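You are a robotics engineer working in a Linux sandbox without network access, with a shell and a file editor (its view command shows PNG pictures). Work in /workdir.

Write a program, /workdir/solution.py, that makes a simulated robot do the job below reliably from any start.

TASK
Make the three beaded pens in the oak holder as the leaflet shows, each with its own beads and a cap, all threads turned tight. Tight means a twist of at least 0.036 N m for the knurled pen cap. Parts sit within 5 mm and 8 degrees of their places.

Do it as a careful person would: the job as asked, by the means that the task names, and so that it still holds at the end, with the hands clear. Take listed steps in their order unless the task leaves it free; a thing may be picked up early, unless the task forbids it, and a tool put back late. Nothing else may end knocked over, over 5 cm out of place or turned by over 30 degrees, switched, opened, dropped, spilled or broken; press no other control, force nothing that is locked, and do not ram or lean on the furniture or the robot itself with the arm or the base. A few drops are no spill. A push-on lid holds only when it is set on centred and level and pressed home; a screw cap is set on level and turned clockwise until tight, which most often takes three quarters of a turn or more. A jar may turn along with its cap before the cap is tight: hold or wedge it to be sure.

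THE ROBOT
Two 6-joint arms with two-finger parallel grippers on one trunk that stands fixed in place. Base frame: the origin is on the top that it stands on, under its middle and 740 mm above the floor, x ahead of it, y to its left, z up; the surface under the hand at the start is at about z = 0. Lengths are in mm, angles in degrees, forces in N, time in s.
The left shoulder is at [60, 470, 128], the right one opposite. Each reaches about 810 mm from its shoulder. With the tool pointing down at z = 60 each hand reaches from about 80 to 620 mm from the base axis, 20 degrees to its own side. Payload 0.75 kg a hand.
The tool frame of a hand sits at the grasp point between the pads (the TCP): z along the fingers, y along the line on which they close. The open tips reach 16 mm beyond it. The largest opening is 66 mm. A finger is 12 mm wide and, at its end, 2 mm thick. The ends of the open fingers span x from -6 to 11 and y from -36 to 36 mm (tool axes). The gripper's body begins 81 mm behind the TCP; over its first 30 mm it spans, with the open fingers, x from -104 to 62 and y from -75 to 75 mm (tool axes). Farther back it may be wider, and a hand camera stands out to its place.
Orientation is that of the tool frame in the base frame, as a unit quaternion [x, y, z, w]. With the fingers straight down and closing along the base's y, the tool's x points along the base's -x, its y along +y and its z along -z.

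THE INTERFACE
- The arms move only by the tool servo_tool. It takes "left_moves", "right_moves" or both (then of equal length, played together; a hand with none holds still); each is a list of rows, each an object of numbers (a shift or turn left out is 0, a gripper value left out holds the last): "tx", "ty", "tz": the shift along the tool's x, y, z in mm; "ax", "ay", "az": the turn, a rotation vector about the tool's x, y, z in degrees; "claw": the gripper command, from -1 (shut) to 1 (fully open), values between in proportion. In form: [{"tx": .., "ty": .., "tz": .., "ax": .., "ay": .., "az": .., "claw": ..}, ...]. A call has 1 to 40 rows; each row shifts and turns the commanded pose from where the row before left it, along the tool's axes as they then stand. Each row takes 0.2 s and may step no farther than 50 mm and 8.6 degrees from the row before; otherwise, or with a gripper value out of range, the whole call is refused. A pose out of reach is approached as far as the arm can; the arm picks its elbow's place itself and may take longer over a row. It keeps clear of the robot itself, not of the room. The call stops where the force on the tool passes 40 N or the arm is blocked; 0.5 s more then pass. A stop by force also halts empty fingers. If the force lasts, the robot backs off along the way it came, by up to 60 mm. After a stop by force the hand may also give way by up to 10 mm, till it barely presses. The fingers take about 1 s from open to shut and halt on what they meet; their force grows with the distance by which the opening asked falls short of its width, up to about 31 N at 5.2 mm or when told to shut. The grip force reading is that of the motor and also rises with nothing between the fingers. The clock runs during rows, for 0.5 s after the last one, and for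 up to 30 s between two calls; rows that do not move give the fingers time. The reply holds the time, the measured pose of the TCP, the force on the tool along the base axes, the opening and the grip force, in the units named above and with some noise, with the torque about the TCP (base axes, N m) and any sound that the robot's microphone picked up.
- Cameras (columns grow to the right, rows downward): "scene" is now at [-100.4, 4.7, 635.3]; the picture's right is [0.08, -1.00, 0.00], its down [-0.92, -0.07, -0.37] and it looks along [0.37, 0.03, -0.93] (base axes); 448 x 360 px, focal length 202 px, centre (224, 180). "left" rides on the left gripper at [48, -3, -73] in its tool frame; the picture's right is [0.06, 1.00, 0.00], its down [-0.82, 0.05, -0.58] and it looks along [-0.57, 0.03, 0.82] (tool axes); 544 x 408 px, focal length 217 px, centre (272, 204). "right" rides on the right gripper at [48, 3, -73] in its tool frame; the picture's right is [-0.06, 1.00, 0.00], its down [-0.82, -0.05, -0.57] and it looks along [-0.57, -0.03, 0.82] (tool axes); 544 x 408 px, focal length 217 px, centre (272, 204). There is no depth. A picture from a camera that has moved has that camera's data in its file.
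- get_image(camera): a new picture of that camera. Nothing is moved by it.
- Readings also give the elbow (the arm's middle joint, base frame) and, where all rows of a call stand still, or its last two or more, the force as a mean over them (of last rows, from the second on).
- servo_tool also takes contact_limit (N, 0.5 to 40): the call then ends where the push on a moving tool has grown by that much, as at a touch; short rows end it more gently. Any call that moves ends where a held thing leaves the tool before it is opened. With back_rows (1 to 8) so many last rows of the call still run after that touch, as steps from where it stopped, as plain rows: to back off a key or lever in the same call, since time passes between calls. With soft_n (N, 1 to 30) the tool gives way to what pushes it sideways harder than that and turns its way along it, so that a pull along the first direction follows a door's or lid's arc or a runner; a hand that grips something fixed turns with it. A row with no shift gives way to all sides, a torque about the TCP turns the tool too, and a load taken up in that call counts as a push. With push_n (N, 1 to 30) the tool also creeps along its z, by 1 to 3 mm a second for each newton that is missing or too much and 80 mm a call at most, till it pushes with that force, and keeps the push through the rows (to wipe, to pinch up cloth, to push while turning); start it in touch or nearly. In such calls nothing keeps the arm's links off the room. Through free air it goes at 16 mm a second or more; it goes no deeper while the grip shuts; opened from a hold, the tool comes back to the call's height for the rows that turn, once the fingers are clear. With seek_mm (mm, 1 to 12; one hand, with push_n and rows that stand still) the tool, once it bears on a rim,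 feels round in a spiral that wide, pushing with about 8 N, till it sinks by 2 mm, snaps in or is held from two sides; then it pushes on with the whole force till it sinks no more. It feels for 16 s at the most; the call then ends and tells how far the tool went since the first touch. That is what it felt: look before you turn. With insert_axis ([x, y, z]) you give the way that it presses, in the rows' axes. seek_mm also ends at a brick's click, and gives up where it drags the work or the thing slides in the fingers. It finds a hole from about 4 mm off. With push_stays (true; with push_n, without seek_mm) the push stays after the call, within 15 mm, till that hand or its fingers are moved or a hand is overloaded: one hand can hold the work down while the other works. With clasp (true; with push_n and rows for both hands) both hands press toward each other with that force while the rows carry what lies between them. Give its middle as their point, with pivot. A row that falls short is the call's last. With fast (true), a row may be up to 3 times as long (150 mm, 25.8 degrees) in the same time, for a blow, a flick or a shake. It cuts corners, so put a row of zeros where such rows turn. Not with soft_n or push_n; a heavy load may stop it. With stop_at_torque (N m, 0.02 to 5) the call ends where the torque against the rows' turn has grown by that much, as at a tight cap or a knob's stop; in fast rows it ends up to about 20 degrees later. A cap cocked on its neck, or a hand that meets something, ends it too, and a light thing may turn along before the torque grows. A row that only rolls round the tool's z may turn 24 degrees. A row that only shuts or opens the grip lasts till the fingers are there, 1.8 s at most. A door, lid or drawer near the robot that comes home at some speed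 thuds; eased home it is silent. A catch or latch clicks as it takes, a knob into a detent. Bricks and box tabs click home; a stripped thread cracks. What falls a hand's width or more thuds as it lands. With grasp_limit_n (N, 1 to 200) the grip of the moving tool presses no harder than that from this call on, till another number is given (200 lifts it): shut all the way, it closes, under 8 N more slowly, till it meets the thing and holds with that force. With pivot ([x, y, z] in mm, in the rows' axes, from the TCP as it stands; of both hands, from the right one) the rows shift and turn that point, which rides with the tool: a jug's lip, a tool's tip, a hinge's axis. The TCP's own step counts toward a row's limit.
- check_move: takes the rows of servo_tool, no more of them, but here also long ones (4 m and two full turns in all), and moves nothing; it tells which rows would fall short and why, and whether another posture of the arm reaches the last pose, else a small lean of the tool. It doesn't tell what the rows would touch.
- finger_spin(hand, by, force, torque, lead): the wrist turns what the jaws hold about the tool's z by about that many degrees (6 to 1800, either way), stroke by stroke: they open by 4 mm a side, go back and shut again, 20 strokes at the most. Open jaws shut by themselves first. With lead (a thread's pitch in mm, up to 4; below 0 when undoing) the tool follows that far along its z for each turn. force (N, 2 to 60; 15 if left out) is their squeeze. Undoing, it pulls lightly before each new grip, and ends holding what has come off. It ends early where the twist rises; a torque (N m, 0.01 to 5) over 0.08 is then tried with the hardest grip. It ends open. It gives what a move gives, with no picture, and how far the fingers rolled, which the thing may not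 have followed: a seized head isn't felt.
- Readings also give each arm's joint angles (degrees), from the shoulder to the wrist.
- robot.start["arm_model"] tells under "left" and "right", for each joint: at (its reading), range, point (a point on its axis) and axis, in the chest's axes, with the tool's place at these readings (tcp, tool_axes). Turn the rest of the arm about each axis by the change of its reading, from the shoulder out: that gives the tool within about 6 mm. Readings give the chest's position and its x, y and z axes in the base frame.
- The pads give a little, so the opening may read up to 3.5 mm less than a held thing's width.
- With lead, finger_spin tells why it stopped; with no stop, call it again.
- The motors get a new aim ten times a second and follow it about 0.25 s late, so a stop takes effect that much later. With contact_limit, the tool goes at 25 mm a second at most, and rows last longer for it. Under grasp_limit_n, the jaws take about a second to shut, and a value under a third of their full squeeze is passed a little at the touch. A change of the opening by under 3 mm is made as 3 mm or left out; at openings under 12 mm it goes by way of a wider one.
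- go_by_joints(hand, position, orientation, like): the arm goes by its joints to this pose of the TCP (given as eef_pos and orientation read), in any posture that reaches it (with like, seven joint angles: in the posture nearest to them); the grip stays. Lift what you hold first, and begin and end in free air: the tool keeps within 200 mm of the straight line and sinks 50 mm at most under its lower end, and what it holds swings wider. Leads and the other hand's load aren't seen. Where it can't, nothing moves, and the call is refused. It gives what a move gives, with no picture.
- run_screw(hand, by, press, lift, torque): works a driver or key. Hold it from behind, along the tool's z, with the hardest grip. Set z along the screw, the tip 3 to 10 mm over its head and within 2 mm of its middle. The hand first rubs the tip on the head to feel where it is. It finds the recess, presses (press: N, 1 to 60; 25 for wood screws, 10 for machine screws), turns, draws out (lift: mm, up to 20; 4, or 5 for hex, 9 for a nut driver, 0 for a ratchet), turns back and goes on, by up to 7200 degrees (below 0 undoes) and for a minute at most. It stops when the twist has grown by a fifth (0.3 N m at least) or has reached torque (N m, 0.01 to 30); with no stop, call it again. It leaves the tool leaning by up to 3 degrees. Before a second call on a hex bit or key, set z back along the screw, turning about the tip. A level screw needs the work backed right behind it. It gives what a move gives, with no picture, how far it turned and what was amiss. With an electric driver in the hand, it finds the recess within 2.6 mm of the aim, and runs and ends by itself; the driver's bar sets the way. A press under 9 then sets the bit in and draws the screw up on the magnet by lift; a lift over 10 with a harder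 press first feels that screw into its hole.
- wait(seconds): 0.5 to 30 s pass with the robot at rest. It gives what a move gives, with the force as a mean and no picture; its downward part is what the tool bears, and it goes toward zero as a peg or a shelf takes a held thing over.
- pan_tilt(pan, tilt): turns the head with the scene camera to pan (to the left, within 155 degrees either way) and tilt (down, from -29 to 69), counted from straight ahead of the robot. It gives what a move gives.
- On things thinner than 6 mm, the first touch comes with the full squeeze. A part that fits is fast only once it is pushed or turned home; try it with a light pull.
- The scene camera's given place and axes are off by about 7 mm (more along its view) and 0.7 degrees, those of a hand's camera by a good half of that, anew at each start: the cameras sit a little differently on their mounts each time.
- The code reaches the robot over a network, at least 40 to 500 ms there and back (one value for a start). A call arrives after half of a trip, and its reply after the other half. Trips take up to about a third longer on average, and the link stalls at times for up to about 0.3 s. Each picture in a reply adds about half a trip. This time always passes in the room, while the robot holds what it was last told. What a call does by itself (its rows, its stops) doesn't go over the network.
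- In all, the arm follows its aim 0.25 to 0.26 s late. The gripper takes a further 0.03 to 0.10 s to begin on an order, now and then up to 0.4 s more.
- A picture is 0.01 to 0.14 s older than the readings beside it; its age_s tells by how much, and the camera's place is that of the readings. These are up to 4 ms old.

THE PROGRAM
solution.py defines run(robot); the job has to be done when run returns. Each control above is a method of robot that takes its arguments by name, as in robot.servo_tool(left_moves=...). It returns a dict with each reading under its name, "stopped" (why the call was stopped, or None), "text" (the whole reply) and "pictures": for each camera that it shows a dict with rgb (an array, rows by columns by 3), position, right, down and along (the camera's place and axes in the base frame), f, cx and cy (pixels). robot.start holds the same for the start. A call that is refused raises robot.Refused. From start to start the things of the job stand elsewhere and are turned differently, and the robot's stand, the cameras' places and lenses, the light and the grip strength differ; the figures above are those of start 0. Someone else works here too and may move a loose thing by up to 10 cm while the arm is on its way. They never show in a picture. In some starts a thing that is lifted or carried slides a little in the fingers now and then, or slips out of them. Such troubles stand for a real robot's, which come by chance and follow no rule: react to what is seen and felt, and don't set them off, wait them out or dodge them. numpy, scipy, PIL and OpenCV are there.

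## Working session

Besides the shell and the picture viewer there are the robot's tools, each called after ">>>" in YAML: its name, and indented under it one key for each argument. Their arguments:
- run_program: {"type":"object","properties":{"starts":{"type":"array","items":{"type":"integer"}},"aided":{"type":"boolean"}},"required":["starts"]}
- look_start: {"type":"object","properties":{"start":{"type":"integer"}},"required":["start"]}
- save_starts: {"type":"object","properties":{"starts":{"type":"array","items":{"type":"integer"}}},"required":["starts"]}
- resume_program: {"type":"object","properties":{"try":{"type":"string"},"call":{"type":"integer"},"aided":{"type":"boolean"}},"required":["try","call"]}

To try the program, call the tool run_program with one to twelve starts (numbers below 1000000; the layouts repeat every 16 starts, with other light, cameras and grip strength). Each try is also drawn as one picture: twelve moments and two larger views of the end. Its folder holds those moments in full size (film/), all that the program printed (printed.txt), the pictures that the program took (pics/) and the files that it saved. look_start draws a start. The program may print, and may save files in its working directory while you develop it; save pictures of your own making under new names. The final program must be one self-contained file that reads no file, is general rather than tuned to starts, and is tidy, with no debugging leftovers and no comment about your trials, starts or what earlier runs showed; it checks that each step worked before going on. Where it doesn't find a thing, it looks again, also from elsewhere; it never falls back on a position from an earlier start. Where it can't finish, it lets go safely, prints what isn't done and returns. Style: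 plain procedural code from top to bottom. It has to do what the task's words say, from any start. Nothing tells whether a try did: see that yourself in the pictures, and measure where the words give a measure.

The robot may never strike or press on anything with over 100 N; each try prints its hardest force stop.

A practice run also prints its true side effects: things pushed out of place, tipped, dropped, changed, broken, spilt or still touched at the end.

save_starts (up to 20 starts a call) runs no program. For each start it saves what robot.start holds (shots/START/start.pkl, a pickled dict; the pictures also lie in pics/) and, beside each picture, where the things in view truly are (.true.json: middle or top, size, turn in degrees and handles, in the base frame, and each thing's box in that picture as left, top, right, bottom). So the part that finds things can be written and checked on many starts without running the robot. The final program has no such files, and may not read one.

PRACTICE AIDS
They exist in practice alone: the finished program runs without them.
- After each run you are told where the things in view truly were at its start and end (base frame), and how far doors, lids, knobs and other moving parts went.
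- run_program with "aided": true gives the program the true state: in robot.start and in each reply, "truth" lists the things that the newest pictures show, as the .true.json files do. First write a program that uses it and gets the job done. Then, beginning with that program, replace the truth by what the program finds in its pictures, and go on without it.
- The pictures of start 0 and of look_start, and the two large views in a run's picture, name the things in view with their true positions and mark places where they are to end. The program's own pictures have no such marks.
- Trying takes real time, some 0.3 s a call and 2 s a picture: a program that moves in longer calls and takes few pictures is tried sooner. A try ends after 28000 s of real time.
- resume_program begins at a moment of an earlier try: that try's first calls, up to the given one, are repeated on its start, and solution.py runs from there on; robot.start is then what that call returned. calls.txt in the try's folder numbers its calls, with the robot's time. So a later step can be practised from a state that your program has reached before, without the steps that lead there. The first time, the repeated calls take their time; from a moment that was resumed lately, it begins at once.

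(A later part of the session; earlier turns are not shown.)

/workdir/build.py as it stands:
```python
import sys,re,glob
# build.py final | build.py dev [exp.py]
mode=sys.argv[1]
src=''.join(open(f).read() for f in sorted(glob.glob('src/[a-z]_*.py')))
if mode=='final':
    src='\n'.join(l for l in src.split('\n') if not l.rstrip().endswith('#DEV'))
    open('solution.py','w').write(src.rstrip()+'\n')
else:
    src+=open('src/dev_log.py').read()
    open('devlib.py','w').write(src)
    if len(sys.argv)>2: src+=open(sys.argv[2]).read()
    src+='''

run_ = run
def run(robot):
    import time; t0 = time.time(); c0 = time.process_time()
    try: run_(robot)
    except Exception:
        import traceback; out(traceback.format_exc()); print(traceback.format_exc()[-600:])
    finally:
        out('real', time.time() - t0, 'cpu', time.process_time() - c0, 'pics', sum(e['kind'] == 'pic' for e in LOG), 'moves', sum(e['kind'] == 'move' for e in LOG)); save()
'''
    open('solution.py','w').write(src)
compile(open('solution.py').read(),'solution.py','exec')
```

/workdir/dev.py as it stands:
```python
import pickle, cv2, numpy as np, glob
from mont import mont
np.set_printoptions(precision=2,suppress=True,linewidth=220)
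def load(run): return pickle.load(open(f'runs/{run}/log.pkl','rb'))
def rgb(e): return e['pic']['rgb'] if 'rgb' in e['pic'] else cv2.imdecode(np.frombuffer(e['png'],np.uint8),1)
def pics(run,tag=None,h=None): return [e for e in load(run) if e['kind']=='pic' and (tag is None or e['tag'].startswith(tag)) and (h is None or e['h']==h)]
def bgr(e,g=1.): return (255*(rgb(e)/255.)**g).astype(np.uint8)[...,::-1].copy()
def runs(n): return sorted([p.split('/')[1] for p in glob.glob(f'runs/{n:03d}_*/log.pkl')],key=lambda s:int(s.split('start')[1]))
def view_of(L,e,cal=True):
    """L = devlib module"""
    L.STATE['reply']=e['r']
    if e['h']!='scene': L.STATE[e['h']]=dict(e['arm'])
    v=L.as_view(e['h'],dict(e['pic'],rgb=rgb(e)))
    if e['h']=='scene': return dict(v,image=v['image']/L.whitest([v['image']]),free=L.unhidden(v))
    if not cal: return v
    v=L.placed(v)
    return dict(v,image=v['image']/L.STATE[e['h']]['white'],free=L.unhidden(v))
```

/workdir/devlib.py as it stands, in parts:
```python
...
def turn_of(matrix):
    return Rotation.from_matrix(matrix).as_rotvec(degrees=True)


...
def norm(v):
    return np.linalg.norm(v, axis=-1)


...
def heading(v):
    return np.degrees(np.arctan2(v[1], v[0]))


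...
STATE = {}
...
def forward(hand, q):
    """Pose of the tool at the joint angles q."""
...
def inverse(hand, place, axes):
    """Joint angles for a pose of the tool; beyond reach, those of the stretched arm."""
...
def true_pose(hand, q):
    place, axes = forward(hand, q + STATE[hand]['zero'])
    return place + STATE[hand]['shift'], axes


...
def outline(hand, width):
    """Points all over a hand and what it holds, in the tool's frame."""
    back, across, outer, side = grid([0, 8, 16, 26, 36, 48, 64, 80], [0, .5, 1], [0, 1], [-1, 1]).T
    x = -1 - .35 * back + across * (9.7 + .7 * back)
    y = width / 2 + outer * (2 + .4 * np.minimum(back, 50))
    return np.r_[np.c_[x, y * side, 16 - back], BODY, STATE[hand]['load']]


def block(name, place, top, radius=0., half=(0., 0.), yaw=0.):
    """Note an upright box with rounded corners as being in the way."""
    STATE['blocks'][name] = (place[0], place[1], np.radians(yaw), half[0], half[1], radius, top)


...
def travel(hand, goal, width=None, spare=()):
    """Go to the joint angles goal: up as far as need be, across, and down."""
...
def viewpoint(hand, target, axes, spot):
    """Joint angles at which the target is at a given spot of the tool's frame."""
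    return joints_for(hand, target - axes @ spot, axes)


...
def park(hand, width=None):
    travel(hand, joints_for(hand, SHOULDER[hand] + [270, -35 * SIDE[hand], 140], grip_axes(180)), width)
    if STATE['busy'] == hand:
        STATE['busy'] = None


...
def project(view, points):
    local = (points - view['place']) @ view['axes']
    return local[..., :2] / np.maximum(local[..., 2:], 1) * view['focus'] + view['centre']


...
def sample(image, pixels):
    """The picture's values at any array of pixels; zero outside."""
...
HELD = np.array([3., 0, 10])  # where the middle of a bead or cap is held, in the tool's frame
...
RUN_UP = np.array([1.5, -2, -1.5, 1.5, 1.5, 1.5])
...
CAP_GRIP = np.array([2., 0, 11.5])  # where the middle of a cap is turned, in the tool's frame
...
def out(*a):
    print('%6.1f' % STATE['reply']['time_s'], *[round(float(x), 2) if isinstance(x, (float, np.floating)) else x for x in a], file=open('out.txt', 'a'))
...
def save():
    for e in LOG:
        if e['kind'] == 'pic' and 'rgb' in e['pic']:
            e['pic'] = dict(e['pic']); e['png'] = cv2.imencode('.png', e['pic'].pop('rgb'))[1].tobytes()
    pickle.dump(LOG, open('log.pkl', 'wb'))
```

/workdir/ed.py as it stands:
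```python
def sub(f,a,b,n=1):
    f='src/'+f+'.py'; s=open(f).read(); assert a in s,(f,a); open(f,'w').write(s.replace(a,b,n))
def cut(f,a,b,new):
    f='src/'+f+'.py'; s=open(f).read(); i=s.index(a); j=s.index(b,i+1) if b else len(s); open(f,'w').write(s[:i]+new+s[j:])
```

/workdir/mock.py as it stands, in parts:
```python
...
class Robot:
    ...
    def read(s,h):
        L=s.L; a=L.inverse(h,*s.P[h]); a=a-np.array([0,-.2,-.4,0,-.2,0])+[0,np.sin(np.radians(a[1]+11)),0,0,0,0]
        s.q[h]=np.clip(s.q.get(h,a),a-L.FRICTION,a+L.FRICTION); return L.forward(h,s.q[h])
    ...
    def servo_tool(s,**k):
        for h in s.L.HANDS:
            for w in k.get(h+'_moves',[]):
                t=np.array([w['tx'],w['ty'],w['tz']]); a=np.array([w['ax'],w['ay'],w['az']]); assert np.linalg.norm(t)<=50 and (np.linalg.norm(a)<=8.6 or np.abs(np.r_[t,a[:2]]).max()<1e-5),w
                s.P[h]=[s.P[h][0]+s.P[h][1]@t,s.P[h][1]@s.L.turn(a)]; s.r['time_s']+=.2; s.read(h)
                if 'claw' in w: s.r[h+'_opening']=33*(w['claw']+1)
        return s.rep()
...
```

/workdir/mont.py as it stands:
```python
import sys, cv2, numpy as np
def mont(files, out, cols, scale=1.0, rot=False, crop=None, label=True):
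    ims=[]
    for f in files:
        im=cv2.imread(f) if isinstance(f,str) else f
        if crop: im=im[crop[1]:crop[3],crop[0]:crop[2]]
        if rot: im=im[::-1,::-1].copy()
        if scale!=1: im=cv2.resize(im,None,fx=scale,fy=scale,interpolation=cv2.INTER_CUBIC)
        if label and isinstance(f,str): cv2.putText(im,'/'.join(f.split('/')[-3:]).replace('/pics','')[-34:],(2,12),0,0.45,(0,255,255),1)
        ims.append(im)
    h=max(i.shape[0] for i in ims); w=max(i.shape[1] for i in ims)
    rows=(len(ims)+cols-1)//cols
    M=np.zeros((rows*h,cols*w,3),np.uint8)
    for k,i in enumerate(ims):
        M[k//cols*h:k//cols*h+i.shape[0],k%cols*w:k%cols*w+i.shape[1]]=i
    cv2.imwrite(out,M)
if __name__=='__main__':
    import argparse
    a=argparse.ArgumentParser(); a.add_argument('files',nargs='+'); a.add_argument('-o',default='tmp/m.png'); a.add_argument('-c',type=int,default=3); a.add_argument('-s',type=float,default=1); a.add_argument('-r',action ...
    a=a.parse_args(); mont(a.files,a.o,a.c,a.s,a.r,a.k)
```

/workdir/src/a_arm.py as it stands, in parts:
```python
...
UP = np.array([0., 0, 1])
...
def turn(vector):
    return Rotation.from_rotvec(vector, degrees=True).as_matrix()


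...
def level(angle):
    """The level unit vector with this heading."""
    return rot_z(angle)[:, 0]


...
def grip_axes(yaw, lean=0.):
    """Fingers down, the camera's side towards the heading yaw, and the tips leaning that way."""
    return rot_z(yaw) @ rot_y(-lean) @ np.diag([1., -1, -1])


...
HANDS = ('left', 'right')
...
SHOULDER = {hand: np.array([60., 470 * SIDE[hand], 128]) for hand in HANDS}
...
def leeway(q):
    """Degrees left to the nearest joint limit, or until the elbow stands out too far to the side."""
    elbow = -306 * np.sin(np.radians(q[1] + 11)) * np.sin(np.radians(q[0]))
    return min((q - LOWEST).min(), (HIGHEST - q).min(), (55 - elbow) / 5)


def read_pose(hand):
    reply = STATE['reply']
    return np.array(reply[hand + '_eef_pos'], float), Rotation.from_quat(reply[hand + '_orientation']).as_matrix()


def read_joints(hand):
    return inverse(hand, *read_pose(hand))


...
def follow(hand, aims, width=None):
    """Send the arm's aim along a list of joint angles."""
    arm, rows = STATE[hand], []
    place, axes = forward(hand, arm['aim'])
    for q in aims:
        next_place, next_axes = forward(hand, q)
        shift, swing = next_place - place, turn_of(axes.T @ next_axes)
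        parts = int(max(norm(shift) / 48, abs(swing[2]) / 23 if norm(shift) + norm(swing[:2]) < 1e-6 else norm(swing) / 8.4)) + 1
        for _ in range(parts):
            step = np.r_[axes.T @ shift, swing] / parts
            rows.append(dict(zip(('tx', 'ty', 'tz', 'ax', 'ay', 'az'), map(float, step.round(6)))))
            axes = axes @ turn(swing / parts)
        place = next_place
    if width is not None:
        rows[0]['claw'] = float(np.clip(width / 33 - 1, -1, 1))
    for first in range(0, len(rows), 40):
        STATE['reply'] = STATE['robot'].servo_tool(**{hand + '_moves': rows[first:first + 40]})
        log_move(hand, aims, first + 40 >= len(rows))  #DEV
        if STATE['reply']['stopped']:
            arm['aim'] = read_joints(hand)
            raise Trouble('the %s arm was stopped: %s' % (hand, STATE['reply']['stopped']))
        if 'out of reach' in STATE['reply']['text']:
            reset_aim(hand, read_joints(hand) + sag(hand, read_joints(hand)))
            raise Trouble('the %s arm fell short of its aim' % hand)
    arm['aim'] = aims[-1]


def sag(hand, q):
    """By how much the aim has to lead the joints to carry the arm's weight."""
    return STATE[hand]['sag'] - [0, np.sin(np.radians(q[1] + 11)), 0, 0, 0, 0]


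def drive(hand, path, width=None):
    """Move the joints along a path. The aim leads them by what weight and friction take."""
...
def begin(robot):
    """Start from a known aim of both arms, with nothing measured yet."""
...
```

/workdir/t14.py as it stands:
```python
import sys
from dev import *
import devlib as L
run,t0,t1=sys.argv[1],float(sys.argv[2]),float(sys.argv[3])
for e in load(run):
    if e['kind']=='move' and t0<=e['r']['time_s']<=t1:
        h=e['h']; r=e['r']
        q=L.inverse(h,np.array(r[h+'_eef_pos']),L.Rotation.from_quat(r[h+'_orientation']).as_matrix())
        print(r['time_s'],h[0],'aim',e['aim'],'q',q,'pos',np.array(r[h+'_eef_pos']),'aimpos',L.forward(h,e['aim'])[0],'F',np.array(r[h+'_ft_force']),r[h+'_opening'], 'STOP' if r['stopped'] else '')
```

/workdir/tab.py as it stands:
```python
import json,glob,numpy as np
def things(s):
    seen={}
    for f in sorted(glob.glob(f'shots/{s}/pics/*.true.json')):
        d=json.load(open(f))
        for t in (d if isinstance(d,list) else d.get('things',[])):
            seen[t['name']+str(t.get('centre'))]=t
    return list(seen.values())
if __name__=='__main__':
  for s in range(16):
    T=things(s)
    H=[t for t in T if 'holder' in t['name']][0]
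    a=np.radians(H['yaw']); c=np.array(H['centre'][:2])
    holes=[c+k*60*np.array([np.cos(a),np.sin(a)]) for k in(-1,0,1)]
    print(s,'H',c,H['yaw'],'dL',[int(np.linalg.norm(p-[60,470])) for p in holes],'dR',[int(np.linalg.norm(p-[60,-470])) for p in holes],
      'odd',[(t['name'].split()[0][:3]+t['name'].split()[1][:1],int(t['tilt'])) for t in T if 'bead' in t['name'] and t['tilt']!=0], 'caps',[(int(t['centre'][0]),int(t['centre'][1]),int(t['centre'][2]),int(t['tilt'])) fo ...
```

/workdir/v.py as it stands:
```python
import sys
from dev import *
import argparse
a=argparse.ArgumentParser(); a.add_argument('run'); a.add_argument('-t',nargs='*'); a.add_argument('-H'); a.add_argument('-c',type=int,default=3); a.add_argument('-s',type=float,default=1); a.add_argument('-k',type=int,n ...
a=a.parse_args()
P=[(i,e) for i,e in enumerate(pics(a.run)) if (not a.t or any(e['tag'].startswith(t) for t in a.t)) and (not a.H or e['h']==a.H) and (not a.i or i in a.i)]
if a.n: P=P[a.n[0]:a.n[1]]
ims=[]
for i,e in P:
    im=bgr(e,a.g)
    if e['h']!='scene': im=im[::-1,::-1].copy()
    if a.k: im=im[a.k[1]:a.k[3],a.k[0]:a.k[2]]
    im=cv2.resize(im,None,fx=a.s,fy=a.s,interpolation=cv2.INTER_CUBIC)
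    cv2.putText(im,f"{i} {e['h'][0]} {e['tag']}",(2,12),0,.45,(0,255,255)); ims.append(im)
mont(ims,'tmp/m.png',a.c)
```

```bash
cd /workdir && python - <<'E'
from dev import *
from collections import Counter
for run in runs(30):
    log=load(run); c=Counter(k for e in log for k in e['r'])
    print(run,{k:v for k,v in c.items() if v<len(log)})
    if run.endswith('start0'): print(list(c))
    for e in log:
        if e['kind']=='move':
            for k,v in e['r'].items():
                if ('sound' in k or 'hear' in k or 'mic' in k) and v: print('  ',e['r']['time_s'],k,v)
E
awk '$1>2230' runs/030_start13/out.txt | grep " stroke " | sed 's/spot//' | cut -c1-200; grep -rh "heard\|sound\|thud\|crack" runs/*/out.txt runs/*/printed.txt 2>/dev/null | cut -c1-200 | sort | uniq | head
```

```text
030_start0 {"left joints allow a turn about the tool's z of": 883, "right joints allow a turn about the tool's z of": 443, 'left_mean force': 36, 'right_mean force': 36, 'stopped in row 6 (left hand)': 1}
['stopped', 'time_s', 'left_eef_pos', 'left_orientation', 'left_ft_force', 'left_torque', 'left_opening', 'left_grip_force', 'left_joint angles', 'left_elbow', 'right_eef_pos', 'right_orientation', 'right_ft_force', 'right_torque', 'right_opening', 'right_grip_force', 'right_joint angles', 'right_elbow', "left joints allow a turn about the tool's z of", 'chest position', 'chest axes', 'head pan, tilt', "right joints allow a turn about the tool's z of", 'left_mean force', 'right_mean force', 'stopped in row 6 (left hand)']
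030_start1 {"left joints allow a turn about the tool's z of": 233, "right joints allow a turn about the tool's z of": 501, 'left_mean force': 72, 'right_mean force': 72, 'stops so far': 226, 'stopped in row 6 (left hand)': 1, 'right hand out of reach, approached as far as the arm can': 1}
030_start3 {"left joints allow a turn about the tool's z of": 567, "right joints allow a turn about the tool's z of": 485, 'left_mean force': 73, 'right_mean force': 73, 'left hand out of reach, approached as far as the arm can': 3, 'stopped in row 26 (left hand)': 1}
030_start4 {"left joints allow a turn about the tool's z of": 230, "right joints allow a turn about the tool's z of": 612, 'left_mean force': 22, 'right_mean force': 22, 'stops so far': 336, 'stopped in row 6 (right hand)': 5}
030_start13 {"left joints allow a turn about the tool's z of": 743, "right joints allow a turn about the tool's z of": 516, 'left_mean force': 176, 'right_mean force': 176}
030_start15 {"left joints allow a turn about the tool's z of": 771, "right joints allow a turn about the tool's z of": 409, 'left_mean force': 200, 'right_mean force': 200}
2253.4 stroke 90  [ 1.61 -1.01 12.12] [ 2.23 -0.92 12.63] 12.9 9.7 [([431.0, 24.0, 75.0], -68.0, 1), ([431.0, 23.0, 149.0], 28.0, 1), ([383.0, 60.0, 23.0], -37.0, 0)] 0.18 0.0
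2269.8 stroke 180  [ 1.09 -0.31 12.3 ] [ 1.72 -1.18 12.76] 13.0 9.7 [([431.0, 24.0, 76.0], -69.0, 1), ([431.0, 22.0, 150.0], -60.0, 1), ([383.0, 60.0, 23.0], -37.0, 0)] 0.19 0.05
2286.0 stroke 270  [ 2.07 -0.51 13.06] [ 2.38 -1.59 13.54] 13.0 9.7 [([431.0, 24.0, 77.0], -69.0, 1), ([431.0, 22.0, 151.0], -147.0, 1), ([383.0, 60.0, 23.0], -37.0, 0)] 0.17 0.04
2306.4 stroke 360  [-0.31  0.02 11.42] [ 0.02 -1.22 12.04] 13.0 9.7 [([431.0, 23.0, 77.0], -70.0, 1), ([431.0, 22.0, 150.0], 125.0, 1), ([383.0, 60.0, 23.0], -37.0, 0)] 0.18 -0.04
2322.7 stroke 450  [ 1.18 -0.78 11.69] [ 1.27 -1.13 12.94] 13.0 9.7 [([431.0, 24.0, 78.0], -70.0, 1), ([431.0, 22.0, 151.0], 36.0, 1), ([383.0, 60.0, 23.0], -37.0, 0)] 0.19 -0.01
2339.0 stroke 540  [ 1.81 -1.02 11.49] [ 2.23 -1.35 12.06] 13.0 9.7 [([431.0, 24.0, 78.0], -70.0, 1), ([431.0, 23.0, 151.0], -52.0, 1), ([383.0, 60.0, 23.0], -37.0, 0)] 0.19 0.02
2357.4 stroke 630  [ 2.   -1.44 13.71] [ 2.12 -1.6  14.37] 12.9 9.7 [([431.0, 24.0, 79.0], -71.0, 1), ([431.0, 23.0, 152.0], -142.0, 1), ([383.0, 60.0, 23.0], -37.0, 0)] 0.16 0.07
2374.0 stroke 720  [-0.04 -1.17 12.59] [-0.55 -1.25 13.47] 13.0 9.7 [([431.0, 24.0, 79.0], -71.0, 1), ([431.0, 23.0, 152.0], 129.0, 1), ([383.0, 60.0, 23.0], -37.0, 0)] 0.22 0.01
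2390.2 stroke 810  [ 2.41 -1.35 12.38] [ 2.1  -1.97 13.46] 12.9 9.7 [([432.0, 24.0, 79.0], -72.0, 1), ([432.0, 23.0, 152.0], 38.0, 1), ([383.0, 60.0, 23.0], -37.0, 0)] 0.17 0.09
2408.6 stroke 900  [ 0.17 -1.56 12.56] [ 0.08 -1.99 13.7 ] 12.9 9.7 [([431.0, 24.0, 79.0], -72.0, 1), ([432.0, 23.0, 152.0], -50.0, 1), ([383.0, 60.0, 23.0], -37.0, 0)] 0.15 -0.03
2424.8 stroke 990  [ 1.58 -1.72 12.94] [ 0.81 -1.63 14.34] 12.9 9.7 [([431.0, 24.0, 79.0], -72.0, 1), ([431.0, 23.0, 152.0], -140.0, 0), ([383.0, 60.0, 23.0], -37.0, 0)] 0.15 0.07
2441.1 stroke 1080  [ 1.82 -1.61 17.07] [ 2.3  -2.06 19.  ] 12.9 9.7 [([431.0, 24.0, 79.0], -73.0, 1), ([431.0, 23.0, 151.0], 130.0, 0), ([383.0, 60.0, 23.0], -37.0, 0)] 0.2 0.04
2461.5 stroke 1170  [ 0.34 -1.48 13.14] [ 2.21 -2.45 16.02] 13.0 9.7 [([431.0, 24.0, 80.0], -73.0, 1), ([431.0, 23.0, 152.0], 40.0, 1), ([383.0, 60.0, 23.0], -36.0, 0)] 0.26 -0.11
2477.8 stroke 1260  [ 1.58 -1.54 13.31] [ 1.61 -2.21 16.3 ] 13.0 9.7 [([432.0, 24.0, 81.0], -94.0, 1), ([432.0, 23.0, 152.0], -26.0, 1), ([383.0, 60.0, 23.0], -37.0, 0)] 0.18 0.08
2500.2 stroke 1350  [ 2.69 -1.4  14.59] [ 3.94 -2.76 19.52] 13.0 9.7 [([432.0, 24.0, 81.0], -95.0, 1), ([432.0, 23.0, 153.0], -115.0, 1), ([383.0, 60.0, 23.0], -37.0, 0)] 0.24 0.01
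 247.4    text: heard: thud | fingers rolled: 0.0 | strokes: 1 | stopped: the grip shut on nothing
```

```bash
cd /workdir && python - <<'E'
from dev import *
import devlib as L
for run in runs(30):
    log=load(run); rows={}
    for k,e in enumerate(log):
        if e['kind']=='pic' and e['tag'].startswith('stroke') and k+1<len(log) and log[k+1]['kind']=='move':
            m=log[k+1]; h=m['h']; r=m['r']; o=e['h']
            R=L.Rotation.from_quat(r[h+'_orientation']).as_matrix(); q=L.inverse(h,np.array(r[h+'_eef_pos']),R)
            lag=L.turn_of(R@L.forward(h,m['aim'])[1].T)[2]
            rows.setdefault(e['tag'].split()[1],[]).append((lag,abs(m['aim'][5]-q[5]),r[h+'_torque'][2],r[o+'_torque'][2],np.hypot(*r[h+'_ft_force'][:2])))
    for c,v in rows.items():
        print(run,c); 
        for x in np.array(v).T[[1,2,4]]: print('  ',' '.join('%5.2f'%y for y in x))
E
```

```text
030_start1 pink
    0.71  0.32  0.75  0.60  0.45  0.56  0.75  0.65  0.63  0.57  0.99  0.70  1.26  0.93
    0.13  0.14  0.12  0.12  0.13  0.09  0.11  0.12  0.14  0.10  0.15  0.17  0.32  0.28
   15.29 15.64 15.21 16.70 15.56 17.10 17.45 17.22 17.49 17.56 17.23 16.75  8.65 14.29
030_start3 pink
    0.42  0.37  0.47  0.07  0.20  0.23  0.35  0.10  0.05  0.04  0.46  0.31  0.33  0.05
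    0.13  0.14  0.08  0.08  0.11  0.08  0.09  0.09  0.09  0.14  0.24  0.24  0.28  0.25
   20.01 19.46 17.44  3.61 19.70 21.56 20.17  3.50 22.10  2.38 20.15  8.84 21.40 20.29
030_start13 pink
    0.61  0.44  0.35  0.32  0.75  0.87  0.41  0.34  0.55  0.65  0.67  0.74  0.52  0.68
    0.17  0.15  0.14  0.11  0.16  0.15  0.13  0.12  0.11  0.11  0.22  0.28  0.18  0.28
    0.54  9.78  9.82 15.06  9.00  6.98  9.60 12.07 13.98  9.45 15.34  7.80  8.96  1.65
030_start13 teal
    0.76  0.67  0.32  0.44  0.30  0.25  0.39  0.34  0.23  0.48  0.52  0.51  0.62  0.54
    0.15  0.11  0.10  0.15  0.13  0.16  0.17  0.16  0.14  0.18  0.21  0.25  0.23  0.26
    0.22  1.41  1.49 11.71  7.24  3.72  8.11  4.35  9.18 11.93 17.44  5.56 15.40  5.92
030_start13 purple
    1.21  1.09  1.50  1.06  1.58  1.23  1.28  1.05  1.38  1.58  1.46  1.86  1.86  1.84  2.13
    0.18  0.19  0.17  0.18  0.19  0.19  0.16  0.22  0.17  0.15  0.15  0.20  0.26  0.18  0.24
   21.02 21.71 19.39 20.94 21.28 15.92  9.50 21.78 22.56 21.57 20.66 19.80 21.71 20.52 19.71
030_start15 pink
    0.73  0.57  0.32  0.64  0.40  0.64  0.59  0.74  0.71  0.86  0.74  1.08  1.01  1.11
    0.15  0.15  0.13  0.11  0.13  0.14  0.13  0.14  0.18  0.07  0.22  0.28  0.28  0.26
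   14.59  4.91 18.76 19.05  0.78 13.36 18.75  6.61 10.92  9.35 18.11  4.32 11.34 11.65
030_start15 teal
    0.77  0.79  0.44  0.50  0.70  0.77  0.64  0.34  0.69  0.61  0.68  0.72  0.76  0.66
    0.17  0.12  0.16  0.12  0.11  0.13  0.13  0.11  0.15  0.18  0.18  0.28  0.30  0.35
   20.30 20.22 21.04 20.58 20.01 21.30 22.51 18.17 21.36 24.06 23.65 21.58 21.74 21.99
030_start15 purple
    0.53  0.50  0.54  0.40  0.54  0.66  0.55  0.54  0.85  0.82  0.99  1.23  0.91  1.25  1.42  1.39  1.35  1.36  1.05  1.44  1.37  1.72  1.92  2.37  1.91
    0.12  0.16  0.15  0.14  0.16  0.11  0.15  0.13  0.16  0.16  0.12  0.17  0.15  0.14  0.12  0.13  0.17  0.14  0.15  0.18  0.17  0.19  0.28  0.28  0.28
   21.60 21.27 21.58 20.73 22.10 22.58 21.72 18.09 20.62 22.46 20.65 23.16 22.32 22.10 22.72 21.02 22.55 22.58 22.45 24.38 19.52 22.98 22.46 21.54 21.82
```

```bash
cd /workdir && grep -E "examine cap|hover|text:|grip cap" runs/030_start3/out.txt | awk '$1>1270' | cut -c1-220; for t in "1482 1488" "1853 1860" "1952 1958"; do python t14.py 030_start3 $t | cut -c1-220; echo; done; python - <<'E'
from tab import things
import numpy as np
for n in range(16):
    T=things(n)
    print(n,[(t['name'].split()[0],*np.round(t['centre']).astype(int).tolist(),int(t['yaw']),int(t['tilt'])) for t in T if ('bead' in t['name'] or 'cap' in t['name']) and 'board' not in t['name'] and 'leaf' not in t['name'] and np.hypot(t['centre'][0]-60,abs(t['centre'][1])-470)<200])
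E
```

```text
1288.5 examine cap [121.05 336.25  11.4 ] clear 0.7 colour 1.0 [-0.87  0.02  0.5 ] 0.22 [0.98 0.22 0.  ] ('err', array([-2.83, -5.82,  4.4 ]), 90)
1386.2 examine cap [121.85 335.85  14.  ] clear 0.7 colour 1.0 [-0.33 -0.8   0.5 ] 0.23 [0.99 0.17 0.  ] ('err', array([-2.03, -6.22,  7.  ]), 90)
1483.1 examine cap [121.85 335.85  14.  ] clear 0.68 colour 1.0 [-0.46 -0.73  0.5 ] 0.25 [1.   0.08 0.  ] ('err', array([-2.03, -6.22,  7.  ]), 90)
1486.6    text: left hand out of reach, approached as far as the arm can: row 10 (row 10: the arm would meet the robot's body; short by 1.0 mm and 7.0 degrees)
1594.9 examine cap [199.05 325.85  16.6 ] clear 0.74 colour 1.0 [ 0.09 -0.24  0.97] 0.18 [0. 0. 1.] ('err', array([-3.84, -1.28,  0.6 ]), 0)
1598.2 hover [ 0.5 -0.3  0. ] 0.85 1.0 grip [  0.  118.2  29. ]
1602.0 grip cap 13.0
1761.0    text: stopped in row 26 (left hand): the held thing left the tool; the commanded pose is now the measured one
1858.7    text: left hand out of reach, approached as far as the arm can: row 3 (row 3: the arm would meet the robot's body; short by 7.0 mm and 0.0 degrees)
1956.9    text: left hand out of reach, approached as far as the arm can: row 3 (row 3: the arm would meet the robot's body; short by 6.0 mm and 0.0 degrees)
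1483.1 l aim [ 68.26  -6.37 138.82  -1.24  74.95   0.05] q [ 68.11  -6.36 139.08  -1.74  75.    -0.04] pos [122.8 329.4  52.3] aimpos [121.55 326.88  52.79] F [ 3.4 -5.3 -3.6] 66.0 
1486.6 l aim [ 33.04  -4.23 144.36  23.18  72.45  25.54] q [ 49.24  -8.4  141.26  11.09  76.48  14.61] pos [123.  339.6  57.8] aimpos [131.54 333.93  42.71] F [ 2.7 -3.9 -2.1] 31.9 

1855.1 l aim [ 70.02  -9.28 143.51   4.26  74.19   8.04] q [ 70.06  -9.63 142.97   3.81  74.46   8.72] pos [ 93.7 339.5  51.3] aimpos [ 91.33 341.99  48.98] F [-0.1 -0.7  3. ] 66.0 
1857.0 l aim [ 54.12 -10.71 143.88  -3.34  74.41  -3.51] q [ 54.19 -10.46 143.51  -3.3   74.23  -3.24] pos [146.4 369.2  51.6] aimpos [145.08 371.54  51.65] F [ 2.3 -4.9 -1.9] 66.0 
1858.7 l aim [ 62.39  -9.65 144.13   0.82  74.76   2.84] q [ 60.07 -10.14 143.79  -0.28  74.34   1.17] pos [125.4 358.3  50.2] aimpos [115.57 357.78  49.11] F [1.5 1.  2. ] 66.0 

1952.7 l aim [ 70.    -9.8  143.18   4.49  74.24   7.99] q [ 69.71  -9.74 143.3    4.37  74.01   8.21] pos [ 92.6 339.6  50.2] aimpos [ 91.61 339.1   51.03] F [ 1.2 -1.   3.7] 66.0 
1955.2 l aim [ 54.21 -10.05 143.44  -3.26  74.47  -3.21] q [ 54.01 -10.42 143.44  -3.21  74.57  -3.37] pos [146.1 369.8  52.2] aimpos [145.79 369.71  51.2 ] F [ 0.1 -1.5  3.2] 66.0 
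1956.9 l aim [ 62.54 -10.16 143.72   0.87  74.68   3.  ] q [ 60.6  -10.34 143.76  -0.03  74.58   1.56] pos [123.5 357.5  51.1] aimpos [116.84 354.23  50.98] F [1.  0.4 3.5] 66.0 

0 []
1 [('orange', 130, -335, 8, -58, 0), ('green', 174, -383, 8, -176, 0)]
2 []
3 [('orange', 184, -370, 8, 62, 0), ('red', 130, -317, 8, -24, 180), ('knurled', 121, 339, 7, 96, 90)]
4 []
5 [('green', 122, -348, 8, -100, 0)]
6 [('red', 194, -384, 9, -85, 90), ('knurled', 211, 348, 8, 74, 0)]
7 [('red', 192, -367, 9, -92, 90)]
8 []
9 [('red', 246, -399, 16, -13, 0)]
10 [('knurled', 215, 435, 16, -147, 0)]
11 []
12 [('orange', 141, -302, 8, 165, 0), ('knurled', 217, 356, 16, -130, 0), ('knurled', 221, 409, 16, -56, 0)]
13 []
14 [('green', 169, -337, 8, 35, 0)]
15 [('knurled', 230, 375, 16, -52, 0)]
```

```bash
cd /workdir && python - <<'E'
from tab import things
for n in range(16):
    print(n,[(t['name'][:4],t['centre'][:2],t['yaw'],t.get('size')) for t in things(n) if 'board' in t['name']])
E
cat > t16.py <<'E'
import sys
from dev import *
import devlib as L
ims=[]
for run in sys.argv[1:]:
    P=pics(run,'survey'); P=[e for e in P if e['r']['time_s']<P[0]['r']['time_s']+90]
    V=[view_of(L,e) for e in P]
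    tot=np.zeros((464,960,3),np.float32); cnt=np.zeros((464,960),np.float32)
    for v in V:
        px=L.project(v,L.FIELD+2*L.UP); w=L.sample(v['free'],px)*(L.norm(L.FIELD-v['place'])<1.45*v['place'][2])
        tot+=L.sample(v['image'],px)*w[...,None]; cnt+=w
    im=tot/np.maximum(cnt,.01)[...,None]
    np.save(f'tmp/mosaic_{run}.npy',np.dstack([im,cnt]))
    ims.append((im[::-1,::-1,::-1].clip(0,1.2)*210).astype(np.uint8))
mont([cv2.resize(i,None,fx=.8,fy=.8,interpolation=cv2.INTER_AREA) for i in ims],'tmp/m.png',2)
E
python t16.py $(ls runs | grep -E "^030_") ; ls runs | grep -E "^02[0-9]_" | tr '\n' ' '
```

```text
0 [('bead', [305.0, -224.0], -90.0, [220.0, 260.0, 14.0]), ('pen ', [307.0, 289.0], -94.0, [220.0, 260.0, 46.0])]
1 [('pen ', [319.0, 273.0], -94.0, [220.0, 260.0, 46.0])]
2 [('pen ', [355.0, 251.0], -88.0, [220.0, 260.0, 46.0])]
3 []
4 [('bead', [345.0, -230.0], -90.0, [220.0, 260.0, 14.0]), ('pen ', [360.0, 265.0], -88.0, [220.0, 260.0, 46.0])]
5 [('bead', [345.0, -280.0], -90.0, [220.0, 260.0, 14.0])]
6 [('pen ', [345.0, 230.0], -90.0, [220.0, 260.0, 46.0]), ('bead', [345.0, -280.0], -90.0, [220.0, 260.0, 14.0])]
7 [('bead', [345.0, -280.0], -90.0, [220.0, 260.0, 14.0])]
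8 []
9 [('pen ', [345.0, 180.0], -90.0, [220.0, 260.0, 46.0])]
10 []
11 [('pen ', [345.0, 330.0], -90.0, [220.0, 260.0, 46.0]), ('bead', [345.0, -180.0], -90.0, [220.0, 260.0, 14.0])]
12 []
13 [('bead', [345.0, -230.0], -90.0, [220.0, 260.0, 14.0]), ('pen ', [345.0, 280.0], -90.0, [220.0, 260.0, 46.0])]
14 []
15 [('bead', [345.0, -180.0], -90.0, [220.0, 260.0, 14.0])]
020_start12 020_start8 021_start1 021_start13 021_start15 021_start3 021_start5 021_start6 021_start7 022_start0 023_start0 024_start0 025_start0 026_start0 026_start13 027_start0 027_start13 028_start13 029_start13 
```

View /workdir/tmp/m.png

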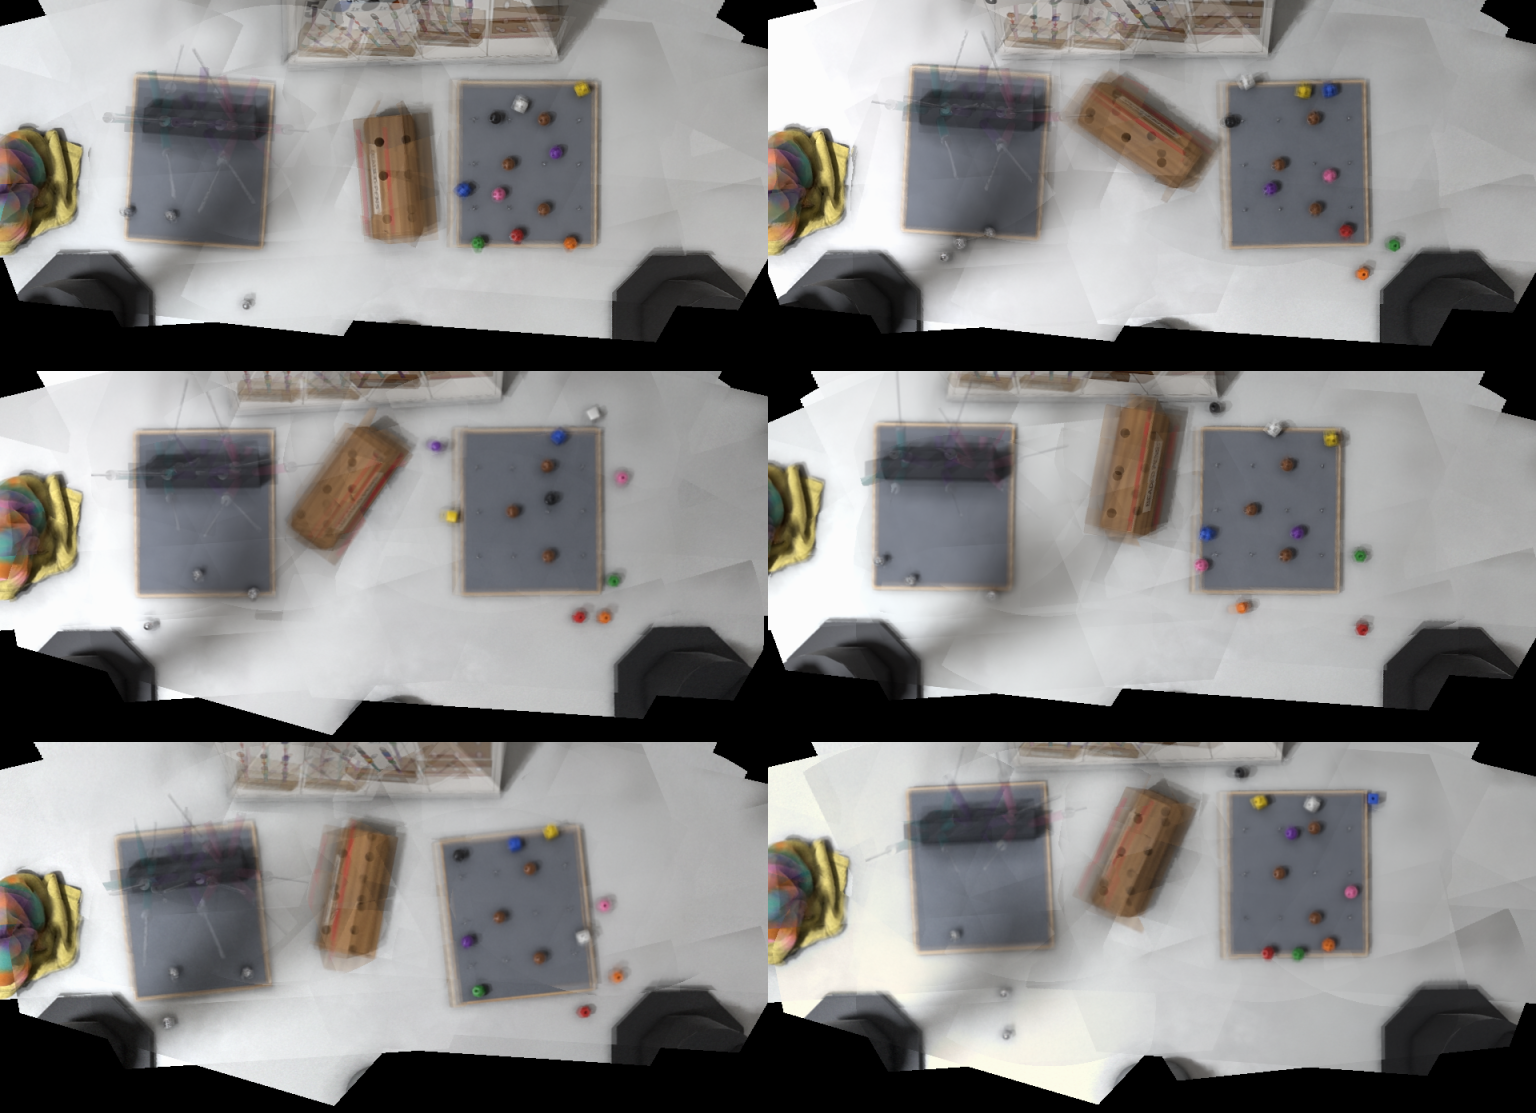

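```bash
cd /workdir && python - <<'E'
from dev import *
import devlib as L
log=load('030_start3')
e=[e for e in log if e['kind']=='pic' and e['h']=='left'][-1]
L.STATE['left']=dict(e['arm'],load=np.zeros((0,3))); print(e['arm']['zero'],e['arm']['shift'])
def near(q,w,true):
    p,R=L.true_pose('left',np.array(q)) if true else L.forward('left',np.array(q))
    o=L.outline('left',w); P=p+o@R.T; d=L.norm(P[:,:2]-[60,470]); k=np.argsort(d+1000*(P[:,2]>190))[:3]
    print('  tcp',p,'yaw',round(L.heading(R[:,0])),'lean',round(np.degrees(np.arccos(-R[2,2]))),[(round(d[i]),P[i].round().tolist(),o[i].round().tolist()) for i in k[:2]])
for q,w in (([49.24,-8.4,141.26,11.09,76.48,14.61],32),([33.04,-4.23,144.36,23.18,72.45,25.54],32),([60.07,-10.14,143.79,-.28,74.34,1.17],66),([62.39,-9.65,144.13,.82,74.76,2.84],66),([70.06,-9.63,142.97,3.81,74.46,8.72],66),([54.19,-10.46,143.51,-3.3,74.23,-3.24],66)):
    print(q); near(q,w,1); near(q,w,0)
E
python v.py 030_start3 -t survey -H left -c 3 -g .6 -n 0 1 -s 1.2; cp tmp/m.png tmp/m1.png; python v.py 030_start3 -t survey -H left -c 3 -g .6 -n 6 8 -s 1.2;  python -c "
import cv2,numpy as np
a,b=[cv2.imread('tmp/%s.png'%n) for n in ('m1','m')]
cv2.imwrite('tmp/m.png',b)"
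```

```text
[-0.75  0.24 -0.02  0.08  0.66 -1.56] [ 0.05 -0.4  -0.06]
[49.24, -8.4, 141.26, 11.09, 76.48, 14.61]
  tcp [123.08 341.4   58.38] yaw 150 lean 32 [(120, [125.0, 369.0, 65.0], [14.0, 24.0, 0.0]), (120, [121.0, 367.0, 57.0], [12.0, 21.0, 8.0])]
  tcp [123.01 339.61  57.8 ] yaw 151 lean 31 [(121, [128.0, 370.0, 75.0], [18.0, 28.0, -10.0]), (121, [124.0, 367.0, 65.0], [14.0, 24.0, 0.0])]
[33.04, -4.23, 144.36, 23.18, 72.45, 25.54]
  tcp [131.35 335.15  43.46] yaw -175 lean 38 [(111, [155.0, 413.0, 123.0], [25.0, 75.0, -81.0]), (119, [128.0, 372.0, 84.0], [26.0, 37.0, -32.0])]
  tcp [131.53 333.94  42.7 ] yaw -174 lean 38 [(111, [153.0, 411.0, 123.0], [25.0, 75.0, -81.0]), (120, [127.0, 370.0, 84.0], [26.0, 37.0, -32.0])]
[60.07, -10.14, 143.79, -0.28, 74.34, 1.17]
  tcp [125.55 360.53  50.73] yaw 120 lean 29 [(110, [106.0, 371.0, 145.0], [62.0, -12.0, -74.0]), (110, [127.0, 383.0, 145.0], [62.0, 12.0, -74.0])]
  tcp [125.41 358.28  50.2 ] yaw 121 lean 28 [(110, [124.0, 381.0, 145.0], [62.0, 12.0, -74.0]), (110, [104.0, 369.0, 144.0], [62.0, -12.0, -74.0])]
[62.39, -9.65, 144.13, 0.82, 74.76, 2.84]
  tcp [115.82 359.9   49.71] yaw 120 lean 30 [(107, [118.0, 380.0, 145.0], [62.0, 12.0, -74.0]), (108, [97.0, 368.0, 145.0], [62.0, -12.0, -74.0])]
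  tcp [115.59 357.75  49.11] yaw 121 lean 29 [(107, [116.0, 379.0, 144.0], [62.0, 12.0, -74.0]), (109, [95.0, 366.0, 144.0], [62.0, -12.0, -74.0])]
[70.06, -9.63, 142.97, 3.81, 74.46, 8.72]
  tcp [ 94.41 341.52  51.82] yaw 120 lean 29 [(112, [95.0, 363.0, 147.0], [62.0, 12.0, -74.0]), (113, [116.0, 371.0, 42.0], [9.0, 33.0, 16.0])]
  tcp [ 93.72 339.5   51.31] yaw 121 lean 28 [(113, [92.0, 362.0, 146.0], [62.0, 12.0, -74.0]), (115, [116.0, 370.0, 42.0], [9.0, 35.0, 16.0])]
[54.19, -10.46, 143.51, -3.3, 74.23, -3.24]
  tcp [146.24 371.59  52.08] yaw 120 lean 28 [(110, [126.0, 382.0, 147.0], [62.0, -12.0, -74.0]), (113, [110.0, 368.0, 42.0], [9.0, -33.0, 16.0])]
  tcp [146.4  369.18  51.59] yaw 121 lean 27 [(110, [124.0, 380.0, 146.0], [62.0, -12.0, -74.0]), (115, [145.0, 393.0, 146.0], [62.0, 12.0, -74.0])]
```

View /workdir/tmp/m.png

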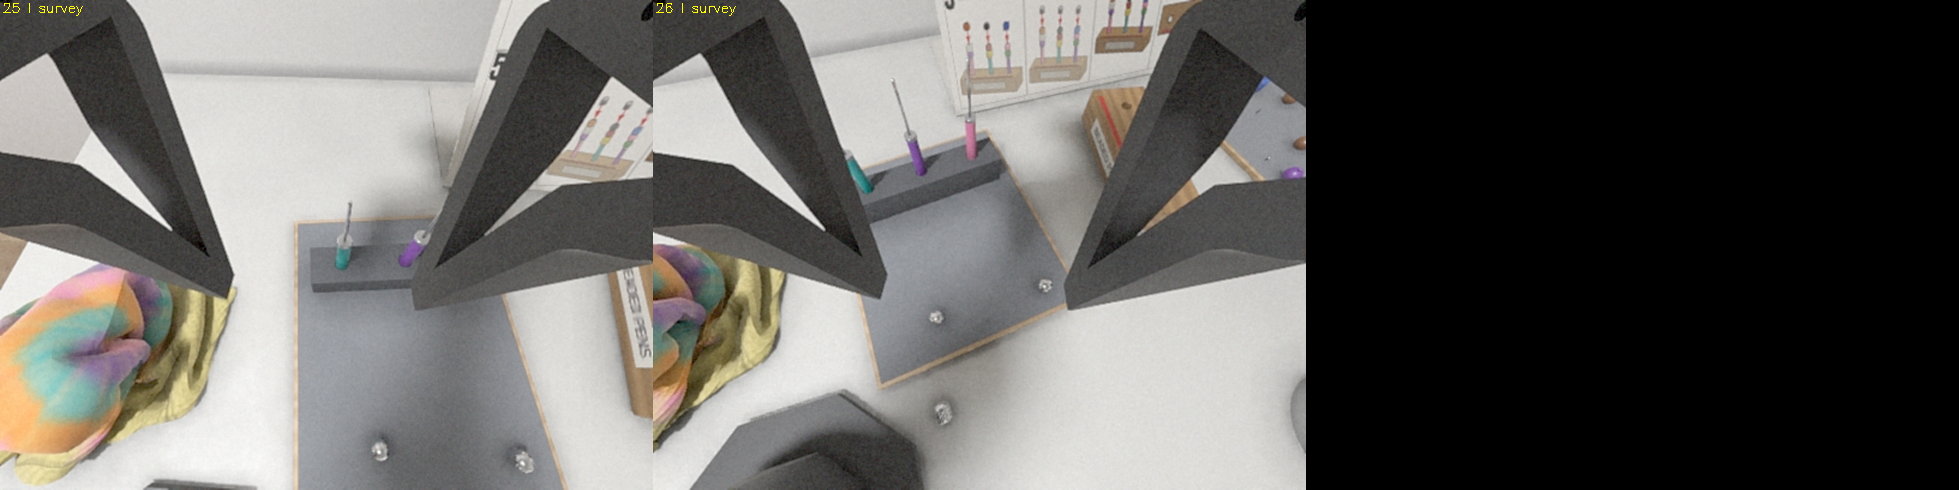

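```bash
cd /workdir && python - <<'E'
from ed import sub, cut
s=open('src/a_arm.py').read()
a=s.index("    for q in aims:\n        next_place"); b=s.index("    if width is not None:")
s=s[:a]+'''    for next_place, next_axes in (forward(hand, q) for q in aims):
        for parts in range(int(max(norm(next_place - place) / 48, norm(turn_of(axes.T @ next_axes)) / 8.3)) + 1, 0, -1):
            step = (np.r_[axes.T @ (next_place - place), turn_of(axes.T @ next_axes)] / parts).round(1)
            rows.append(dict(zip(('tx', 'ty', 'tz', 'ax', 'ay', 'az'), step.tolist())))
            place, axes = place + axes @ step[:3], axes @ turn(step[3:])
'''+s[b:]
s=s.replace("    arm['aim'] = aims[-1]\n","    arm['aim'] = inverse(hand, place, axes)\n")
s=s.replace('"""Send the arm\'s aim along a list of joint angles."""','"""Send the arm\'s aim along a list of joint angles. The robot takes rows in tenths, so they are added up as such."""')
open('src/a_arm.py','w').write(s)
E
cat > exp2.py <<'E'

def run(robot):
    begin(robot)
    block('head pole', [0, 0], 700, 65)
    for h in HANDS: park(h, 32)
    hand='left'; res=[]
    for way in (-65,-40):
      for yaw in range(0,360,30):
        for lean in (-30,-10,10,29,38):
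            axes=grip_axes(yaw,lean)
            def at(r,z=8): return viewpoint(hand,SHOULDER[hand]*[1,1,0]+r*level(way)+z*UP,axes,HELD)
            if min(leeway(at(r)) for r in (230,180,130))<1: continue
            travel(hand,at(230,130))
            place,R=forward(hand,STATE[hand]['aim']); p1,R1=forward(hand,at(230))
            def row(t,a=(0,0,0)): return dict(zip(('tx','ty','tz','ax','ay','az'),np.r_[t,a].round(1).tolist()))
            rows=[row(R.T@(p1-place),turn_of(R.T@R1))]+[row(R1.T@(-4*level(way)))]*30
            r=robot.check_move(left_moves=rows)
            out('map',way,yaw,lean,r['text'].replace('\n',' | ')[:200])
    cap=np.array([335.,96,200])
    stroke=[grip_axes(-140-10*k,8) for k in range(11)]
    way=[viewpoint(hand,cap,a,CAP_GRIP) for a in stroke]
    travel(hand,way[0])
    aim=way[0]+sag(hand,way[0]); top=aim+RUN_UP
    def measure(name):
        P=[]
        for k in range(4):
            follow(hand,[top,top]+[top+(aim-top)*t for t in (.35,.7,1)]); P.append(read_pose(hand)[0])
        out(name,np.mean(P,0),np.std(P,0), read_joints(hand), aim-read_joints(hand))
    measure('start')
    for k in range(8):
        drive(hand,way[1:]); drive(hand,way[-2::-1])
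    measure('strokes')
    for k in range(5): out(robot.wait(seconds=1)['left_torque'])
    for k in range(5): out(robot.servo_tool(left_moves=[{}]*5)['left_torque'])
E
python build.py dev exp2.py
```

```text
(no output)
```

>>> run_program:
  starts: [9]
  aided: true

```text
start 9: the program ran to its end; ended at 253 s after 152 calls; force stops 0; side effects: none; picture: runs/032_start9/film.png
truly, at the start (base frame, mm): oak pen holder middle [283.0, -85.0, 23.0], turned 26.0 degrees; pink pen blank middle [405.0, 120.0, 82.0], turned -90.0 degrees; purple round bead middle [343.0, -436.0, 16.0], turned -73.0 degrees; white cube bead middle [379.0, -392.0, 16.0], turned 64.0 degrees; teal pen blank middle [405.0, 240.0, 82.0], turned -90.0 degrees; yellow cube bead middle [312.0, -294.0, 16.0], turned 175.0 degrees; red faceted bead middle [246.0, -399.0, 16.0], turned -13.0 degrees; black round bead middle [469.0, -425.0, 16.0], turned 80.0 degrees; purple pen blank middle [405.0, 180.0, 82.0], turned -90.0 degrees; green faceted bead middle [281.0, -473.0, 8.0], turned 164.0 degrees; pink round bead middle [471.0, -233.0, 16.0], turned -32.0 degrees; blue cube bead middle [499.0, -368.0, 8.0], turned -101.0 degrees; pen blank board middle [345.0, 180.0, 23.0], turned -90.0 degrees; brown round bead middle [415.0, -357.0, 16.0], turned -90.0 degrees; brown round bead middle [345.0, -302.0, 16.0], turned -90.0 degrees; brown round bead middle [275.0, -357.0, 16.0], turned -90.0 degrees
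truly, at the end (base frame, mm): oak pen holder middle [283.0, -85.0, 23.0], turned 26.0 degrees; pink pen blank middle [405.0, 120.0, 82.0], turned -90.0 degrees; purple round bead middle [343.0, -436.0, 16.0], turned -73.0 degrees; white cube bead middle [379.0, -392.0, 16.0], turned 64.0 degrees; teal pen blank middle [405.0, 240.0, 82.0], turned -90.0 degrees; yellow cube bead middle [312.0, -294.0, 16.0], turned 175.0 degrees; red faceted bead middle [246.0, -399.0, 16.0], turned -13.0 degrees; black round bead middle [469.0, -425.0, 16.0], turned 80.0 degrees; purple pen blank middle [405.0, 180.0, 82.0], turned -90.0 degrees; green faceted bead middle [281.0, -473.0, 8.0], turned 164.0 degrees; blue cube bead middle [499.0, -368.0, 8.0], turned -101.0 degrees; pen blank board middle [345.0, 180.0, 23.0], turned -90.0 degrees; brown round bead middle [275.0, -357.0, 16.0], turned -90.0 degrees; brown round bead middle [415.0, -357.0, 16.0], turned -90.0 degrees; bead board middle [345.0, -330.0, 7.0], turned -90.0 degrees; brown round bead middle [345.0, -302.0, 16.0], turned -90.0 degrees
```

```bash
cd /workdir && grep -c map runs/032_start9/out.txt; grep map runs/032_start9/out.txt | head -5 | cut -c1-260;  grep -v map runs/032_start9/out.txt | cut -c1-200
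```

```text
56
  15.2 map -65 0 -30 left hand would fall short: row 23, 24, 25, 26, 27, 28, 29, 30, 31 (row 23: the arm would meet the robot's body; short by 5.0 mm and 0.0 degrees; no clear posture reaches the last pose from here)
  19.1 map -65 0 38 left hand would fall short: row 9, 10, 11, 12, 13, 14, 15, 16, 17, 18, 19, 20, 21, 22, 23, 24, 25, 26, 27, 28, 29, 30, 31 (row 9: the arm would meet the robot's body; short by 4.0 mm and 0.0 degrees; 
  23.2 map -65 30 -30 left hand would fall short: row 13, 14, 15, 16, 17, 18, 19, 20, 21, 22, 23, 24, 25, 26, 27, 28, 29, 30, 31 (row 13: the arm would meet the robot's body; short by 7.0 mm and 0.0 degrees; no clear postu
  26.8 map -65 30 29 left hand would fall short: row 17, 18, 19, 20, 21, 22, 23, 24, 25, 26, 27, 28, 29, 30, 31 (row 17: the arm would meet the robot's body; short by 6.0 mm and 0.0 degrees; no clear posture reaches the l
  28.1 map -65 30 38 left hand would fall short: row 18, 19, 20, 21, 22, 23, 24, 25, 26, 27, 28, 29, 30, 31 (row 18: the arm would meet the robot's body; short by 7.0 mm and 0.0 degrees; no clear posture reaches the last 
 157.2 start [335.05  96.88 218.43] [0.32 0.23 0.37] [50.25 20.1  64.73  7.88 93.93 90.87] [-0.45  0.04 -0.84  0.14  0.45 -0.44]
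 237.1 strokes [335.35  96.55 218.53] [0.42 0.47 0.31] [50.16 20.47 64.08  8.07 94.41 90.85] [-0.35 -0.33 -0.18 -0.04 -0.03 -0.41]
 237.1 [0.06, 0.08, 0.07]
 237.1 [0.03, 0.15, 0.1]
 237.1 [0.04, 0.1, 0.08]
 237.1 [0.02, 0.08, 0.08]
 237.1 [0.05, 0.07, 0.08]
 237.1 [0.05, 0.08, 0.07]
 237.1 [0.07, 0.09, 0.08]
 237.1 [0.02, 0.07, 0.11]
 237.1 [0.02, 0.08, 0.06]
 237.1 [0.03, 0.09, 0.1]
 237.1 real 98.56 cpu 0.76 pics 0 moves 83
```

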